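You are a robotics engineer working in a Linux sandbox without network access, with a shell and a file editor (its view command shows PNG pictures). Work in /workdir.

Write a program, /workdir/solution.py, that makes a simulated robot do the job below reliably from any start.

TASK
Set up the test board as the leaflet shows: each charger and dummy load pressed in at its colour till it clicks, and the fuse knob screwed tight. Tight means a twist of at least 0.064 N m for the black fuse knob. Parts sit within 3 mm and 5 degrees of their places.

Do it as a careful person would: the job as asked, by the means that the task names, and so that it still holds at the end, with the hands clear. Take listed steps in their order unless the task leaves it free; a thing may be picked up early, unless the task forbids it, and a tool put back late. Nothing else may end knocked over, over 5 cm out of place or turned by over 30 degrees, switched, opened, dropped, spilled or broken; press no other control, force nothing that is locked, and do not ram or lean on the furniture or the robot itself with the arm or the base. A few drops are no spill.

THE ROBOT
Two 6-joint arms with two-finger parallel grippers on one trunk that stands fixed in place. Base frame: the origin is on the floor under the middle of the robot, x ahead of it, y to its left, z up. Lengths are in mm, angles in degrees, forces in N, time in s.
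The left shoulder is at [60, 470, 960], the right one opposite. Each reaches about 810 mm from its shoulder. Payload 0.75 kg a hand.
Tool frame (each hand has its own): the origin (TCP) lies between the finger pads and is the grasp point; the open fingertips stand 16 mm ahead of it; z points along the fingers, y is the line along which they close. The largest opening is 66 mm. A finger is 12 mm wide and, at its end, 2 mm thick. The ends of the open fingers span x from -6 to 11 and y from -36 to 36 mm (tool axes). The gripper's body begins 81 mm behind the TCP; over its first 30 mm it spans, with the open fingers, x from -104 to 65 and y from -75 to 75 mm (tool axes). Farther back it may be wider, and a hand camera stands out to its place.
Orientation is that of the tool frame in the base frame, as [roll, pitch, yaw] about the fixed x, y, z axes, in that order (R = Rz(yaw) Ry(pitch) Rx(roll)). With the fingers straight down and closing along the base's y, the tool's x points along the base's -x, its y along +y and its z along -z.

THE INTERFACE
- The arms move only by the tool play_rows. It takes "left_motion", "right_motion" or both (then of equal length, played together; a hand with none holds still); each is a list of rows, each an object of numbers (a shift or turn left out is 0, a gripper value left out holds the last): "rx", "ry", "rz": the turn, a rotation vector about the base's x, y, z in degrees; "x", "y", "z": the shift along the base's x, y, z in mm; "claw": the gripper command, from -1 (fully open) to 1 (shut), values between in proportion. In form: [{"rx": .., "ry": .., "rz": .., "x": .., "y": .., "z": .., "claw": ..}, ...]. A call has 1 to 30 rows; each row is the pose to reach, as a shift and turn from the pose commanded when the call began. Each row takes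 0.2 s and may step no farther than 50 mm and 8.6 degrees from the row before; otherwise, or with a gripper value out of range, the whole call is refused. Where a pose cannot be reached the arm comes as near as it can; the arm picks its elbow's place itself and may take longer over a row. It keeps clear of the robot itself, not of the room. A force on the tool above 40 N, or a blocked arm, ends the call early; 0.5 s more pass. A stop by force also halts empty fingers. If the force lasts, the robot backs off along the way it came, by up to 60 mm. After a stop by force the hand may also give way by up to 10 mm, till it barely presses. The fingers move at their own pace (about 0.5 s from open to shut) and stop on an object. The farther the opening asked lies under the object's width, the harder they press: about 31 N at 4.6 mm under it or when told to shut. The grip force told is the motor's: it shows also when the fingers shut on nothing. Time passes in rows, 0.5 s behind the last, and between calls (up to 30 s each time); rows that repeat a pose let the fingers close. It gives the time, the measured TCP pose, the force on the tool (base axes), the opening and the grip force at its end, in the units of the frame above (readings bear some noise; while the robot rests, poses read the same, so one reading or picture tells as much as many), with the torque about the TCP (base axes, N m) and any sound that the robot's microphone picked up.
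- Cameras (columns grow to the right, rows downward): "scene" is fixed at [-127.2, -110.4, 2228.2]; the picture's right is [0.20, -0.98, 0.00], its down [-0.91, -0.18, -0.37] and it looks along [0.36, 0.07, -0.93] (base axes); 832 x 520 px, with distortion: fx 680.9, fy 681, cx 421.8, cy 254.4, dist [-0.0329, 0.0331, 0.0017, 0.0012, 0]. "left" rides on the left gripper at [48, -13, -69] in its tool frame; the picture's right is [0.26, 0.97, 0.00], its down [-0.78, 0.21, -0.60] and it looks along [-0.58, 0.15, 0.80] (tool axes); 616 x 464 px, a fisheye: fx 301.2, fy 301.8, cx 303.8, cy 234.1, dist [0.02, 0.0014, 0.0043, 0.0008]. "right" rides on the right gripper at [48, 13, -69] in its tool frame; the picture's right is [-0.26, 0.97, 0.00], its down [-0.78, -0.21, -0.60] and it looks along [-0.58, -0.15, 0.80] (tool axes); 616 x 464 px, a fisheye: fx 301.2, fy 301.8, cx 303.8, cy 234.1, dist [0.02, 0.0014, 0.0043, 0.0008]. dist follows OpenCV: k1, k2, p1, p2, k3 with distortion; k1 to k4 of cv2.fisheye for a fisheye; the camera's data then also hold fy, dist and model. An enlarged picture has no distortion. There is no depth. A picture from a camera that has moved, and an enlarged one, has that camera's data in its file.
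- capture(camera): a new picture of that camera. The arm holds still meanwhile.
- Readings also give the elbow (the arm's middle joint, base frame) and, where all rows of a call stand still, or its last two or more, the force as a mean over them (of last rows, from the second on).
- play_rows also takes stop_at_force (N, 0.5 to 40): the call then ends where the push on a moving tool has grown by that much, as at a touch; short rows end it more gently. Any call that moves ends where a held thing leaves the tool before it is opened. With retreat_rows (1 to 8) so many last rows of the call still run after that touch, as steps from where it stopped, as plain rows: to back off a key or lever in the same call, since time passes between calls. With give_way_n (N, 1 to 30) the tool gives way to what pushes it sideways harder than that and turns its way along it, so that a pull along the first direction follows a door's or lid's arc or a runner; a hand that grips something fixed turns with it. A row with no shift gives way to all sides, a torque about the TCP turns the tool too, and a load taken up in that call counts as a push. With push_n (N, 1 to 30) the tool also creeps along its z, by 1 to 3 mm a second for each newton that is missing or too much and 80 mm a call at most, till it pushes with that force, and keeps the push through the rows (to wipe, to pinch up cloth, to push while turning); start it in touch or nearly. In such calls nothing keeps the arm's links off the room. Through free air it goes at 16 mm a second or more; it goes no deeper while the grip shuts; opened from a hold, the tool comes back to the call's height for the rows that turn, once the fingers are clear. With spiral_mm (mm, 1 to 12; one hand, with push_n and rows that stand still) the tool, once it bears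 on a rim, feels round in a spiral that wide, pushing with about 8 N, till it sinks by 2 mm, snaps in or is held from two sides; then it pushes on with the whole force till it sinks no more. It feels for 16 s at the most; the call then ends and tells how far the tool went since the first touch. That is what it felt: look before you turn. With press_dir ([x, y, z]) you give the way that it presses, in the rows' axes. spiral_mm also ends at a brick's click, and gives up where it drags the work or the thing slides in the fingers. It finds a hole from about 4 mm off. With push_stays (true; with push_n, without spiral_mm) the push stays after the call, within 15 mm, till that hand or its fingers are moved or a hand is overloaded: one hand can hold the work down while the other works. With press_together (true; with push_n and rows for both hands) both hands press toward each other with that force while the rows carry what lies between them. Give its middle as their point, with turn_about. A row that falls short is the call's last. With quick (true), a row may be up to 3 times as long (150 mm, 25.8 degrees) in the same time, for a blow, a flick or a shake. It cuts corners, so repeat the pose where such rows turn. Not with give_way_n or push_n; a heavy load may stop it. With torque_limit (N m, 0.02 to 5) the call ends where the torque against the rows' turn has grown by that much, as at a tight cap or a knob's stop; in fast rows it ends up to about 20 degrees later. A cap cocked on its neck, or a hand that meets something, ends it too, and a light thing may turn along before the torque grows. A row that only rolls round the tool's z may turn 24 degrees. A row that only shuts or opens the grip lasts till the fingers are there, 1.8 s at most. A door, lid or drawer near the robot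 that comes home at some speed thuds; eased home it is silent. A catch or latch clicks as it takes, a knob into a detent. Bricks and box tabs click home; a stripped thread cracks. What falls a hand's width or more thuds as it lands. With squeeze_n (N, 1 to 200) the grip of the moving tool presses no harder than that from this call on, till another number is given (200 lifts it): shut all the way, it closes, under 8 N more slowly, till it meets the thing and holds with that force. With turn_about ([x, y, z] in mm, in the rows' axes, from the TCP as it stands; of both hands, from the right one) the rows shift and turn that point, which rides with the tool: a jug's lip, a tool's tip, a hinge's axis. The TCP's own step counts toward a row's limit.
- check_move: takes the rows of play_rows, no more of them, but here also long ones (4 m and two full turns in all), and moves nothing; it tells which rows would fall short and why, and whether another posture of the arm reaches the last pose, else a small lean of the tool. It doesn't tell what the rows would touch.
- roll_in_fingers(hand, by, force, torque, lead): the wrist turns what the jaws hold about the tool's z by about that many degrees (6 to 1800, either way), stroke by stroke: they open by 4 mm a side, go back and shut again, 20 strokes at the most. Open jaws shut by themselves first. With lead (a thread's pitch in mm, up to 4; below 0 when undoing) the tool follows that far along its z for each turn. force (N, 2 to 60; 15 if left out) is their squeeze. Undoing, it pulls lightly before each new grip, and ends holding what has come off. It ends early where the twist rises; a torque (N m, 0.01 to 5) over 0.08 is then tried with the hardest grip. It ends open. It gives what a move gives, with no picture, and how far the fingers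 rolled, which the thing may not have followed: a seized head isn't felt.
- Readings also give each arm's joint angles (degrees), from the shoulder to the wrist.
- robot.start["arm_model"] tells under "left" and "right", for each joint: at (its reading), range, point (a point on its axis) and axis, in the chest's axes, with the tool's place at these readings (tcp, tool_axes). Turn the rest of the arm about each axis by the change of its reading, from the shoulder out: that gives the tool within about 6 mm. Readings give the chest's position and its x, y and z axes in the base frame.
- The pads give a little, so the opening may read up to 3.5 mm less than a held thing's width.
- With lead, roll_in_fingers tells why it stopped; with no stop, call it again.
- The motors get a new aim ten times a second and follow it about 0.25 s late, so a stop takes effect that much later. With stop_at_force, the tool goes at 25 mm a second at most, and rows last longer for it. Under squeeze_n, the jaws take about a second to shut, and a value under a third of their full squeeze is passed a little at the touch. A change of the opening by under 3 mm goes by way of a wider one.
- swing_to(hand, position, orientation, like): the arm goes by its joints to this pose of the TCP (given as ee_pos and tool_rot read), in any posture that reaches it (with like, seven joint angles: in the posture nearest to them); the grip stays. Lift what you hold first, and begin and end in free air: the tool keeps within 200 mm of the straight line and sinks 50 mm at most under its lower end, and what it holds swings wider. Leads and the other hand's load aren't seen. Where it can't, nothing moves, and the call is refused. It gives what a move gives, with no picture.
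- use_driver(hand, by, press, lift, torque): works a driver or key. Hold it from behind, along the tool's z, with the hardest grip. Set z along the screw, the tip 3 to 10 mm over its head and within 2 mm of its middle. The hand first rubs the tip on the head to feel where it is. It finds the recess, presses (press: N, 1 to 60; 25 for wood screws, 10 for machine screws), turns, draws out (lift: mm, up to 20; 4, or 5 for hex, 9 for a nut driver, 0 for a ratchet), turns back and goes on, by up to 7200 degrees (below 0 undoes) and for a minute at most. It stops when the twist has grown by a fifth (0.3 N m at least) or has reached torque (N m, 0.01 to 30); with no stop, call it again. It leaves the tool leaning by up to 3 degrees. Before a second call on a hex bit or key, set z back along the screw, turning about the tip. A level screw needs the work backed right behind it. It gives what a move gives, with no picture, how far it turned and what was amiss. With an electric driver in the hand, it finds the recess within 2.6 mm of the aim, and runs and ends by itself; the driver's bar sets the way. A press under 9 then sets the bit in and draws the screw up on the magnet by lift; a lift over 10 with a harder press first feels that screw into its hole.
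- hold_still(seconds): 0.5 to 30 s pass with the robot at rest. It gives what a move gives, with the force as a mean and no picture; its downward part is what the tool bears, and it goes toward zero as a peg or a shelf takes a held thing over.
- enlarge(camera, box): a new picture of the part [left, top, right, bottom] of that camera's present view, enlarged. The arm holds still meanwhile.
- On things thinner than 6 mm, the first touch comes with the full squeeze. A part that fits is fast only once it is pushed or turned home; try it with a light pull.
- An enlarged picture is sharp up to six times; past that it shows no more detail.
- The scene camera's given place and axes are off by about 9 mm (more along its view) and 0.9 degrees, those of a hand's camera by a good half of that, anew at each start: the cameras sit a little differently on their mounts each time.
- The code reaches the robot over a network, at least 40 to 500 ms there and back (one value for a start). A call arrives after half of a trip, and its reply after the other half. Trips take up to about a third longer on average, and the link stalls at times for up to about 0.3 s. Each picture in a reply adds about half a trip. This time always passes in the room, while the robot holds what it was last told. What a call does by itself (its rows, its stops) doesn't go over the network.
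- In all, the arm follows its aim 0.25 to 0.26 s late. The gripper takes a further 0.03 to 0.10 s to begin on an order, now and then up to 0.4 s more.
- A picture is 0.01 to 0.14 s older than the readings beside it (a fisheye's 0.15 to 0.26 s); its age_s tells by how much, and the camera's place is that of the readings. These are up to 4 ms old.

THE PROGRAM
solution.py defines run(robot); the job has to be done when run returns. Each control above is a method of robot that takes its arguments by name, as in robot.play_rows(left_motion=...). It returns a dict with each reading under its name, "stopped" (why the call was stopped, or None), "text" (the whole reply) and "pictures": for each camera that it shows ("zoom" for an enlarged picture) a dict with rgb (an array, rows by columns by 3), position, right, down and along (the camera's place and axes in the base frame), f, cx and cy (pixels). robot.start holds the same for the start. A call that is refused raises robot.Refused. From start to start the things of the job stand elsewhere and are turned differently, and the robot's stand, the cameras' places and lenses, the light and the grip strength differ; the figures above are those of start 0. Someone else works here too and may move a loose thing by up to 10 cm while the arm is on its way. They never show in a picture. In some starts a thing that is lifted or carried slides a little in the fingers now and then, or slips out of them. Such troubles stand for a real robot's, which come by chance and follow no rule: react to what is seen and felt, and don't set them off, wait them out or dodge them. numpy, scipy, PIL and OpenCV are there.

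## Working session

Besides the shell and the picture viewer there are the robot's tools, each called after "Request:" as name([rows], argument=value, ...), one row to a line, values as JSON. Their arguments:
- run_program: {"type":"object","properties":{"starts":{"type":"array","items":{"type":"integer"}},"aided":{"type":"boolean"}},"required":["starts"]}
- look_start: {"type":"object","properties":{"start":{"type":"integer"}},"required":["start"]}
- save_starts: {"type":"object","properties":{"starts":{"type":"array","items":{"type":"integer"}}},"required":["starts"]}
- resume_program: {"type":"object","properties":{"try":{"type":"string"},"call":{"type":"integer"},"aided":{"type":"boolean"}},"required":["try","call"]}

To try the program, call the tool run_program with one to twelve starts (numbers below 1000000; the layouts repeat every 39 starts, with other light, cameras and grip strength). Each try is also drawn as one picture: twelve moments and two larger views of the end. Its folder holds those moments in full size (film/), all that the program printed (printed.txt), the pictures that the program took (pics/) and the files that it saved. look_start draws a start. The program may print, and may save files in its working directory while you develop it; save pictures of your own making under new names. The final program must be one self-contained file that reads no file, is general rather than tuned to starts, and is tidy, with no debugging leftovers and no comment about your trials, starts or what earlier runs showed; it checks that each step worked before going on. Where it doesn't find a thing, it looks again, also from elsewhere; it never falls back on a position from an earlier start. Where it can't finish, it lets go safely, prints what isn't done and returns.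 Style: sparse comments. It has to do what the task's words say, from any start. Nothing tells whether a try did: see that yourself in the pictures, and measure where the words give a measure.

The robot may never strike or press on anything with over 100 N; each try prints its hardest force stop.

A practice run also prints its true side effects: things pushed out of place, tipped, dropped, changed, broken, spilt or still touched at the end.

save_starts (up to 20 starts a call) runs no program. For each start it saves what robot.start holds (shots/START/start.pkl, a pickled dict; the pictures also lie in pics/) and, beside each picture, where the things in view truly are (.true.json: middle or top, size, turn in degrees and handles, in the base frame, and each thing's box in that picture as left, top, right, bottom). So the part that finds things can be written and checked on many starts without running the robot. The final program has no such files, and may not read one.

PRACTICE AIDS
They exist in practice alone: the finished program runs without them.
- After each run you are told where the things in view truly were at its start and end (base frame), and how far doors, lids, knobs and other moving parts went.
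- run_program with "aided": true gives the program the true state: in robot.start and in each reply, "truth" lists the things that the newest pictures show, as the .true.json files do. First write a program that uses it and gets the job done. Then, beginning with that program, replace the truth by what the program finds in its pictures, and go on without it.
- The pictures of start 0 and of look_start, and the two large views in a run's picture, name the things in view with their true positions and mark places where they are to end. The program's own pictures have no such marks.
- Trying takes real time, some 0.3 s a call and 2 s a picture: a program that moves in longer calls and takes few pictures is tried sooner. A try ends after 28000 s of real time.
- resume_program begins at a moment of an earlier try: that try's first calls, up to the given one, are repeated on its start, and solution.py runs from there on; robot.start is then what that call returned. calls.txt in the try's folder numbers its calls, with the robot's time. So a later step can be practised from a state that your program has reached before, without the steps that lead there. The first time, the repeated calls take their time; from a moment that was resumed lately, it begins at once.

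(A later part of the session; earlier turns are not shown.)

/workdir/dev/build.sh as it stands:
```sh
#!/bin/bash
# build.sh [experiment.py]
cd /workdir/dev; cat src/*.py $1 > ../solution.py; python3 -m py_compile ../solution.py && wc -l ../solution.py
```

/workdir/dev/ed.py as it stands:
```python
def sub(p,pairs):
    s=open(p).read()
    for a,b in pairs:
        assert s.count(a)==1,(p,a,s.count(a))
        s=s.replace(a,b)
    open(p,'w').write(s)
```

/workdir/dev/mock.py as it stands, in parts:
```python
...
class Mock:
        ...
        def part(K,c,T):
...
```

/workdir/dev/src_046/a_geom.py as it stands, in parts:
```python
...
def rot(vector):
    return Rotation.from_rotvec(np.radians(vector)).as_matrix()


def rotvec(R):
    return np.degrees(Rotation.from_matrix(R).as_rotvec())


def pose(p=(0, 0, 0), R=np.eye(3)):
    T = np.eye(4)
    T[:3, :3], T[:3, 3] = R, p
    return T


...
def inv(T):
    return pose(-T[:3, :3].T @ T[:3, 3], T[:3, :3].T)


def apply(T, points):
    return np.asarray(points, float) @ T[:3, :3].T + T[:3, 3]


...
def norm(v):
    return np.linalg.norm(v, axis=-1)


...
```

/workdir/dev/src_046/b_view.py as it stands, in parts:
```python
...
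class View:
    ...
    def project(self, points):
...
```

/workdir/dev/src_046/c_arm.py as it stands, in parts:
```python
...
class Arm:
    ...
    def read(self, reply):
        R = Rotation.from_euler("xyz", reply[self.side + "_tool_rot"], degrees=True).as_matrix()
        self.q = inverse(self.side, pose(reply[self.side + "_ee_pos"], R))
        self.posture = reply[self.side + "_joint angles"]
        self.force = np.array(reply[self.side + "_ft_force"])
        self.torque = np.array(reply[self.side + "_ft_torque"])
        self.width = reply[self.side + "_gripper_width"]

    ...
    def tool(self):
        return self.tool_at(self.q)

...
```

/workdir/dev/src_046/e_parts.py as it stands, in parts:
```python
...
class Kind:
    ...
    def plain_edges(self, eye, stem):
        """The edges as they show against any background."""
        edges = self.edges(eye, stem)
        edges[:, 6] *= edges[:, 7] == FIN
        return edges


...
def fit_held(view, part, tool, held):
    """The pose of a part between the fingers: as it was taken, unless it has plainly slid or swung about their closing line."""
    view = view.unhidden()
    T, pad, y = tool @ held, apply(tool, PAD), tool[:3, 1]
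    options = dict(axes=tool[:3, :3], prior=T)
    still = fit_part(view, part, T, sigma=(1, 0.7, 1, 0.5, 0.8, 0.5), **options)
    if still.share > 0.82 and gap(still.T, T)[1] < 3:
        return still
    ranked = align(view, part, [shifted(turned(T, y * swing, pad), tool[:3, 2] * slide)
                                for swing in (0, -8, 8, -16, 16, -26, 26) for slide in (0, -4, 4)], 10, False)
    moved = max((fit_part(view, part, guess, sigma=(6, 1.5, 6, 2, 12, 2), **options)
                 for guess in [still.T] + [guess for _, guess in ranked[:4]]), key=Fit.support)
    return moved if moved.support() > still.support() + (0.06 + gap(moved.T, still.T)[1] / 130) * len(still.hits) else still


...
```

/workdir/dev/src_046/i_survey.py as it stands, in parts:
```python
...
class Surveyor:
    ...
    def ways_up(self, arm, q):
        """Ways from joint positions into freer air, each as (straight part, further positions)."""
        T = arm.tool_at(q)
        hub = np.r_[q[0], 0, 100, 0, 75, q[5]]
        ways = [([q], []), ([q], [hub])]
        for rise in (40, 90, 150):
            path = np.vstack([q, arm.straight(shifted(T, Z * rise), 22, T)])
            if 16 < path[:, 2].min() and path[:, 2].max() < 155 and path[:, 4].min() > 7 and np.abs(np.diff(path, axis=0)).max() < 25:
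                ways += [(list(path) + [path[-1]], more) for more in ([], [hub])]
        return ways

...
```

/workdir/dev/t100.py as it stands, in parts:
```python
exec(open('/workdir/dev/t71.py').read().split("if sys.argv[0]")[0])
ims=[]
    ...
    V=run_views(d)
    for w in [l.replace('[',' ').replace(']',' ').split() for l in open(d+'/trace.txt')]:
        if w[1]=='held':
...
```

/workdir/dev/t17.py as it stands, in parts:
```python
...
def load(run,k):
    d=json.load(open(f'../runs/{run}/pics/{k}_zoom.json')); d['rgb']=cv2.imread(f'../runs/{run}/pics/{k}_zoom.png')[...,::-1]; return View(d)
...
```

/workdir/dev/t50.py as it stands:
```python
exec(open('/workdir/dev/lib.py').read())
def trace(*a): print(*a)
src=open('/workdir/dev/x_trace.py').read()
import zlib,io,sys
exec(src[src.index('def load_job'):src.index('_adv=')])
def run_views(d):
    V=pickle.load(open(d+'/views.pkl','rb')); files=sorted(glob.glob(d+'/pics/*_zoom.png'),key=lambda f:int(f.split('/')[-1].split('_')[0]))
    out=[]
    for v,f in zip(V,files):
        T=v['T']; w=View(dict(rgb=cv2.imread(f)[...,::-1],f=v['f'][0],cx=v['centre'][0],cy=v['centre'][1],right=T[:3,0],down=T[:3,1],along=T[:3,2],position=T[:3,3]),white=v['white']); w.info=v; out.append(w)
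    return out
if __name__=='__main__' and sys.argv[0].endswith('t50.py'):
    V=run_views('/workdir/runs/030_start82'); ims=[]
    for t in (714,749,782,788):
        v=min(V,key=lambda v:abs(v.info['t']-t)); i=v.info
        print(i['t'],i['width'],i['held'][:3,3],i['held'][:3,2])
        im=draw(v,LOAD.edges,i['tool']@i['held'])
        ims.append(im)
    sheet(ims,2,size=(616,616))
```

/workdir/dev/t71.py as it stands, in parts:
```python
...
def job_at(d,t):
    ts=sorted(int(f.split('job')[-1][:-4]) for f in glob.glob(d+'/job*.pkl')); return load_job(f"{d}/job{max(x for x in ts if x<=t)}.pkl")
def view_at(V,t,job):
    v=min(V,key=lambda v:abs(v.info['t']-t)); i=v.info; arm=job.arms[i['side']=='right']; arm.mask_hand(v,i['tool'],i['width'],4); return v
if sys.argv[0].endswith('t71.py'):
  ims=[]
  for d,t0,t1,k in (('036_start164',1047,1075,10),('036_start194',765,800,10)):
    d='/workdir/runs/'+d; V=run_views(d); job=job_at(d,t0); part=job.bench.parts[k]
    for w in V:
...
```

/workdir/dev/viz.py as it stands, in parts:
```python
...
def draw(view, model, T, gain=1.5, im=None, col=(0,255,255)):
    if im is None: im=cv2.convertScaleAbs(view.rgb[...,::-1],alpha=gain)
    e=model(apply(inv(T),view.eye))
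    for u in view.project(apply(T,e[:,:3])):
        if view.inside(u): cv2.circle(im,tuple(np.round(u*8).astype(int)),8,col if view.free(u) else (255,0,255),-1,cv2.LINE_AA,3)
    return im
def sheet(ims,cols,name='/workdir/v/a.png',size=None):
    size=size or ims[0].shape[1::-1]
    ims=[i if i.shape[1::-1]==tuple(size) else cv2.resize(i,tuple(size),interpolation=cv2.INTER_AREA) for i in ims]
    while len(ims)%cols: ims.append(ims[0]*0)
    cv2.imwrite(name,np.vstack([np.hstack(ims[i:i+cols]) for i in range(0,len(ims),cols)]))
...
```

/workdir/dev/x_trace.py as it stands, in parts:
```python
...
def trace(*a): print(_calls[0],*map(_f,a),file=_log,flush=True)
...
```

View /workdir/v/a.png

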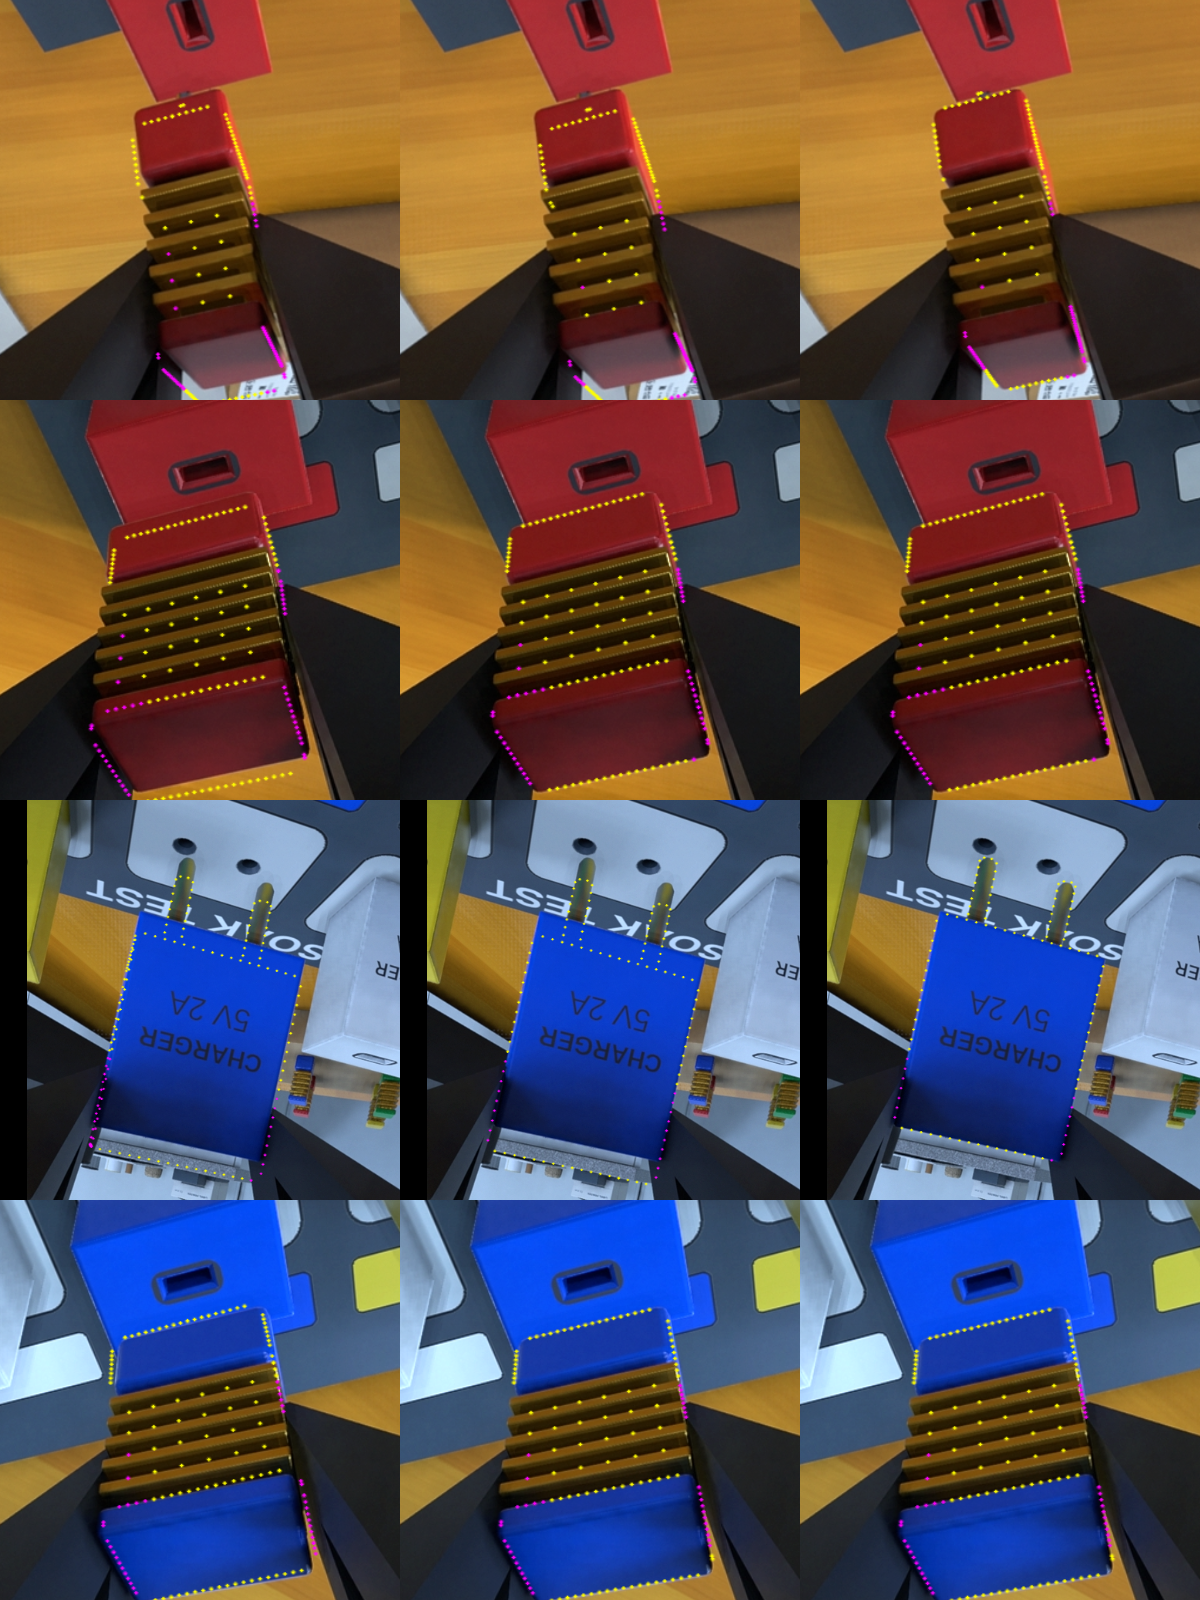

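```bash
cd /workdir/dev; python3 - <<'EOF'
import pickle,numpy as np
np.set_printoptions(precision=1,suppress=True,linewidth=200)
s=pickle.load(open('/workdir/shots/0/start.pkl','rb'))
m=s['arm_model']['left']
print([j.get('range') for j in (m['joints'] if 'joints' in m else m.values()) if isinstance(j,dict)])
for d in ('046_start248','045_start225'):
  for p in pickle.load(open(f'/workdir/runs/{d}/plays.pkl','rb')):
    if p['stop'] and 'reach' in p['stop']: print(p['t'],p['who']); print(p['c0']); print(p['cs'][:12]); print(p['q'])
EOF
cat > t101.py <<'EOF'
exec(open('/workdir/dev/t71.py').read().split("if sys.argv[0]")[0])
from multiprocessing import Pool
def one(d):
    V=run_views(d); out=[]
    for w in [l.replace('[',' ').replace(']',' ').split() for l in open(d+'/trace.txt')]:
        if w[1]=='held':
            t=int(w[0]); job=job_at(d,t); part=next(p for p in job.bench.parts if p.name==' '.join(w[2:4]))
            v=view_at(V,t,job); i=v.info; tool,held=i['tool'],i['held']
            f=fit_held(v,part,tool,held); H=inv(tool)@f.T
            old=pose(held[:3,3]+np.array(w[6:9],float),rot(np.array(w[9:12],float))@held[:3,:3])
            dt=apply(inv(old)@H,part.kind.tip)-part.kind.tip
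            if norm(dt)>0.15 or abs(f.share-float(w[4]))>0.02: out.append(f"{d[-3:]} {t} {part.name} old {' '.join(w[4:12])} | new {f.share:.2f} {f.count} {(H-held)[:3,3]} {rotvec(H[:3,:3]@held[:3,:3].T)} dtip {dt}")
    return out
with Pool(2) as p:
    for o in p.map(one,sorted(glob.glob('/workdir/runs/'+sys.argv[1]))): print('\n'.join(o))
EOF
sed -i 's/sigma=(6, 1.5, 6, 2, 12, 2)/sigma=(6, 1.5, 6, 0.5, 12, 0.5)/' src/e_parts.py; OMP_NUM_THREADS=1 python3 t101.py '046_*'
```

```text
[]
295 ['follow', 'go', 'travel', 'insert']
[  0.8  50.3  56.3 -10.2 106.6 160. ]
[[  0.9  48.5  55.4 -10.5 109.1 159.2]
 [  0.8  46.9  54.1 -10.7 111.9 158.6]
 [  0.8  45.6  52.4 -10.9 114.8 158. ]
 [  0.8  44.6  50.2 -11.2 118.  157.2]
 [  0.8  43.9  47.4 -11.6 121.4 156.3]
 [  0.8  43.6  43.9 -12.1 125.1 155.3]
 [  0.8  45.4  39.4 -12.7 129.3 154.1]
 [  0.8  45.4  39.4 -12.7 129.3 154.1]
 [ -3.6  45.4  42.7  -7.3 122.5 150.8]
 [ -7.7  45.4  44.8  -2.1 116.  147.4]
 [-11.8  45.3  46.8   3.  109.5 144. ]
 [-15.9  45.3  48.9   8.1 103.  140.6]]
[  0.8  45.3  44.7 -12.2 125.6 155.1]
1569 ['follow', 'go', '_g', 'travel']
[ 10.9  40.4  69.    3.4 105.    1.3]
[[ 10.9  38.6  67.9   3.6 107.7   1.4]
 [ 10.9  37.2  66.2   3.6 110.8   1.6]
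 [ 10.9  35.9  64.3   3.7 114.    1.8]
 [ 10.8  34.9  61.9   3.7 117.4   2. ]
 [ 10.8  34.2  59.    3.8 121.    2.2]
 [ 10.8  33.8  55.6   4.  124.8   2.4]
 [ 10.8  33.8  51.5   4.1 128.9   2.7]
 [ 10.8  33.8  51.5   4.1 128.9   2.7]
 [ 14.3  36.5  49.9   2.5 125.8  -5.5]
 [ 17.6  37.7  48.3   1.1 123.1 -13. ]
 [ 20.8  38.9  46.7  -0.2 120.3 -20.5]
 [ 24.1  40.1  45.1  -1.6 117.5 -28. ]]
[ 10.9  35.4  56.    3.8 125.6   2.3]
1580 ['follow', 'go', '_g', 'travel']
[ 10.9  34.2  55.5   3.8 125.8   2.3]
[[ 14.3  36.1  53.1   2.3 123.   -5.5]
 [ 17.6  37.3  51.3   1.  120.4 -13. ]
 [ 20.9  38.6  49.5  -0.4 117.8 -20.6]
 [ 24.1  39.8  47.8  -1.8 115.2 -28.1]
 [ 27.4  41.   46.   -3.1 112.6 -35.6]
 [ 30.7  42.3  44.2  -4.5 109.9 -43.1]
 [ 33.9  43.5  42.5  -5.8 107.3 -50.6]
 [ 37.2  44.7  40.7  -7.2 104.7 -58.1]
 [ 40.5  46.   38.9  -8.6 102.1 -65.7]
 [ 43.8  47.2  37.1  -9.9  99.5 -73.2]
 [ 47.   48.4  35.4 -11.3  96.9 -80.7]
 [ 50.3  49.7  33.6 -12.6  94.3 -88.2]]
[  66.2   60.5   16.1  -17.7   87.3 -127.8]

227 697 blue load old 0.87 115 1.84 0.23 -2.62 0.12 3.54 -0.09 | new 0.92 122 [ 1.95  0.33 -2.74] [0.13 3.61 0.07] dtip [0.1  0.12 0.11]
228 352 yellow charger old 0.88 142 0.73 1.12 2.15 0.14 0.74 -0.19 | new 0.80 129 [0.55 1.19 2.48] [-0.01 -0.13 -0.18] dtip [-0.11  0.64 -0.12]
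228 619 red load old 0.84 95 1.42 -0.09 1.8 3.16 -0.99 1.65 | new 0.96 108 [1.45 0.68 1.75] [-0.19 -0.93 -0.02] dtip [ 0.11 -0.97  0.06]
228 659 black knob old 0.73 80 -0.17 0.05 -0.12 0.65 -0.62 -0.28 | new 0.71 78 [-0.29  0.04  0.06] [ 0.19 -0.94 -0.08] dtip [-0.16  0.29 -0.11]

231 354 blue charger old 0.86 130 3.42 -0.04 2.9 -1.44 1.29 -0.9 | new 0.83 128 [ 3.71 -0.1   2.93] [-0.2   2.11 -0.01] dtip [ 0.04 -0.41 -0.25]
232 566 black knob old 0.66 73 0.07 0.89 -0.62 -2.05 1.43 0.99 | new 0.60 64 [-0.54  0.77  0.31] [-0.6  -0.36  0.27] dtip [ 0.68  1.54 -0.55]
232 572 black knob old 0.65 70 -0.65 -0.19 0.53 0.88 -1.69 -0.38 | new 0.59 64 [-0.04 -0.15 -0.35] [-0.09 -0.19  0.04] dtip [-0.4  -1.41  0.57]
245 450 yellow charger old 0.68 110 0.08 -1.45 1.3 0.07 0.71 -2.38 | new 0.59 96 [ 1.   -1.43  0.47] [ 0.49  0.57 -1.12] dtip [1.35 0.95 0.06]
```

```bash
cd /workdir/dev; grep -A9 "^566 held" ../runs/046_start232/trace.txt | cut -c1-150;  grep -B3 -A9 "^450 held" ../runs/046_start245/trace.txt | cut -c1-150; cat > t102.py <<'EOF'
exec(open('/workdir/dev/t71.py').read().split("if sys.argv[0]")[0])
ims=[]
for a in sys.argv[1:]:
    r,t0=a.split(':'); d=glob.glob('/workdir/runs/'+r)[0]
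    V=run_views(d)
    for w in [l.replace('[',' ').replace(']',' ').split() for l in open(d+'/trace.txt')]:
        if w[1]=='held' and w[0]==t0:
            t=int(w[0]); job=job_at(d,t); part=next(p for p in job.bench.parts if p.name==' '.join(w[2:4]))
            v=view_at(V,t,job); i=v.info; tool,held=i['tool'],i['held']; T=tool@held
            old=pose(held[:3,3]+np.array(w[6:9],float),rot(np.array(w[9:12],float))@held[:3,:3])
            f=fit_held(v,part,tool,held)
            px=v.project(apply(T,part.kind.hull)); c=px.mean(0); h=np.ptp(px,axis=0).max()*0.7
            for g in (tool@old,f.T):
                im=draw(v,lambda e:part.kind.plain_edges(e,True),g); k=im.shape[1]/v.size[0]
                M=np.array([[250/h/k,0,250-c[0]*250/h],[0,250/h/k,250-c[1]*250/h]])
                ims.append(cv2.warpAffine(im,M,(500,500)))
sheet(ims[:12],2 if len(ims)<5 else 4,size=(500,500) if len(ims)<5 else (380,380))
EOF
python3 t102.py '046*232:566' '046*245:450'
```

```text
566 held black knob 0.66 73 [ 0.07 0.89 -0.62] [-2.05 1.43 0.99]
566 seat 1.00 75 [-0.16 2.03 -0.16] [0.34 0.1 0.06]
572 held black knob 0.65 70 [-0.65 -0.19 0.53] [ 0.88 -1.69 -0.38]
580 --- advance wall 1004 cpu 28
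586 refined black knob True (0.87 3.59)
596 gripped black knob right 0.90 24.30 (26 26) [29.51 57.48 49. 1.01 62.79 4.85]
596 plan 12 10.44 False
602 held black knob 0.67 66 [-0.64 0.45 -0.73] [ 0.03 -0.01 -0.01]
602 seat 1.00 59 [0.11 1.28 0.29] [0.11 0.1 0.05]
606 hover 1.00 [-1.58 1.16 4.08] [ 62.23 23.71 102.08 -9.81 47.22 51.15]
429 refined yellow charger True (1.66 0.69)
437 gripped yellow charger left 0.33 43.40 (44 44) [ -4.32 36.23 92.28 -6.82 52.04 -97.03]
437 plan 90 20.80 True
450 held yellow charger 0.68 110 [ 0.08 -1.45 1.3 ] [ 0.07 0.71 -2.38]
459 --- advance wall 704 cpu 28
467 refined yellow charger True (1.86 2.46)
474 gripped yellow charger left 0.90 35.00 (36 36) [-35.7 41.28 98.74 -8.08 81.69 -1.08]
474 plan 48 7.73 False
485 held yellow charger 0.81 87 [-0.13 -1.04 -1.66] [-0.46 -0.41 -0.47]
485 seat 0.98 106 [-0.89 -0.2 0.1 ] [ 0.18 0.02 -0.27]
490 hover 0.53 [-1.31 -0.04 5.18] [-36.44 58.93 44.41 -53.92 83.24 101.33]
491 in [ 0.81 -0.15 -1.94]
493 down 8 [ 0.48 0.09 -5.52]
```

View /workdir/v/a.png

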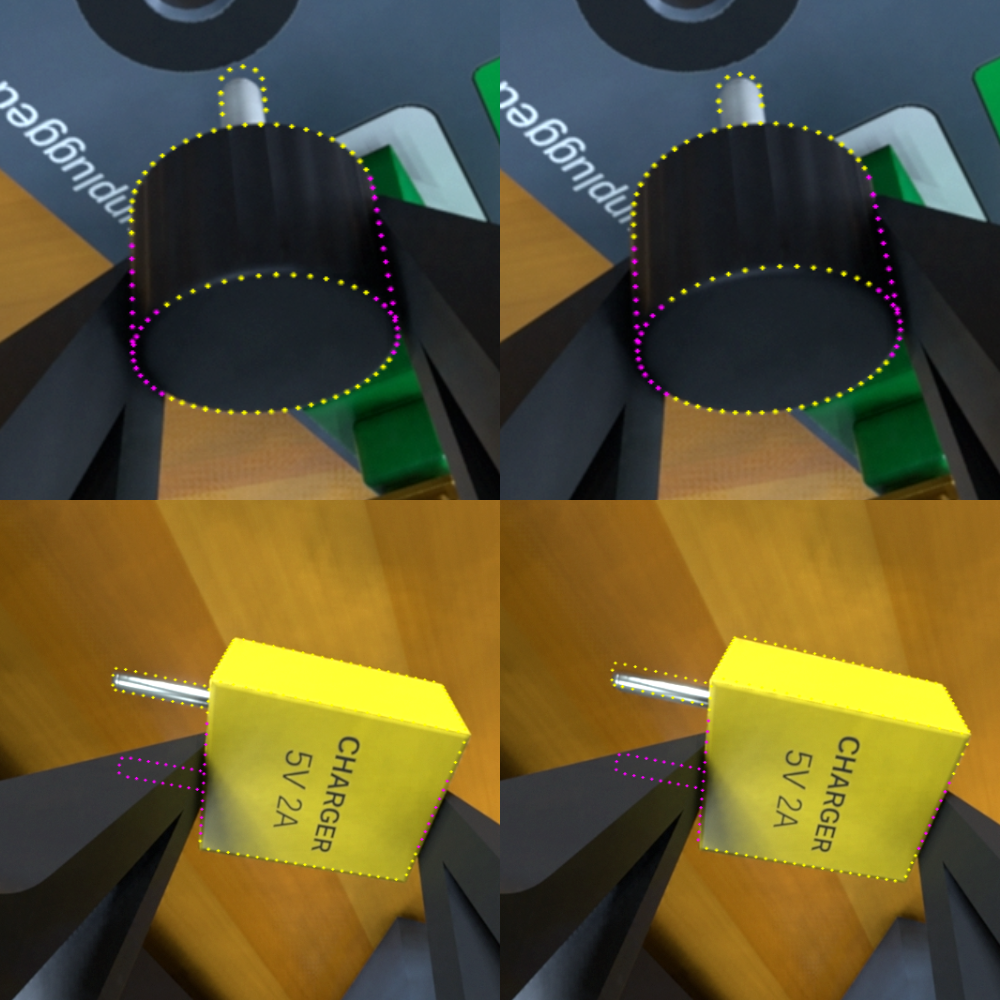

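```bash
cd /workdir/dev; cat > /tmp/e3.py <<'EOF'
from ed import sub
sub('src/e_parts.py',[("sigma=(6, 1.5, 6, 0.5, 12, 0.5)","sigma=(6, 1.5, 6, 0.6, 12, 0.6)")])
sub('src/i_survey.py',[("""            if 16 < path[:, 2].min() and path[:, 2].max() < 155 and path[:, 4].min() > 7 and np.abs(np.diff(path, axis=0)).max() < 25:
""","""            bends = path[1:, [2, 4]]
            if np.all((bends > (16, 7)) & (bends < (155, 125))) and np.abs(np.diff(path, axis=0)).max() < 25:
""")])
EOF
PYTHONPATH=. python3 /tmp/e3.py; python3 - <<'EOF'
import pickle
s=pickle.load(open('/workdir/shots/0/start.pkl','rb'))
m=s['arm_model']['left']; print(str(m)[:1200])
EOF
./m_all.sh 14 4; ./build.sh x_trace.py
```

```text
{'at': [5.58, -14.95, 0.0, 107.63, 0.06, 88.44, 5.52], 'range': [[-175.0, 175.0], [-104.0, 70.0], [0.0, 0.0], [2.0, 178.0], [-175.0, 175.0], [-105.0, 126.0], [-175.0, 175.0]], 'point': [[60.0, 470.0, -48.0], [60.0, 470.0, 0.0], [60.0, 470.0, 0.0], [40.2, 471.9, 305.2], [239.1, 452.5, 295.9], [338.5, 442.8, 291.2], [336.4, 442.9, 186.5]], 'axis': [[0.0, 0.0, -1.0], [0.0972, 0.9953, 0.0], [0.0, 0.0, 0.0], [0.0972, 0.9953, 0.0], [-0.9942, 0.0971, 0.0466], [0.0972, 0.9953, -0.001], [0.0194, -0.0009, 0.9998]], 'slides': [False, False, False, False, False, False, False], 'tcp': [334.7, 443.0, 91.5], 'tool_axes': [[-0.9998, 0.0002, 0.0186], [0.0003, 1.0, 0.0009], [-0.0186, 0.0009, -0.9998]]}
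4 OK  cpu 13 t 828 pics 58 tows 3 grips 18  
14 OK  cpu 12 t 734 pics 50 tows 2 grips 15 {'table': 7} {'there is no way to mount black knob': 1}
2198 ../solution.py
```

```bash
cd /workdir/dev; sed -i 's/(bends < (155, 125))/(bends < (155, 124))/' src/i_survey.py; ./build.sh x_trace.py
```

```text
2198 ../solution.py
```

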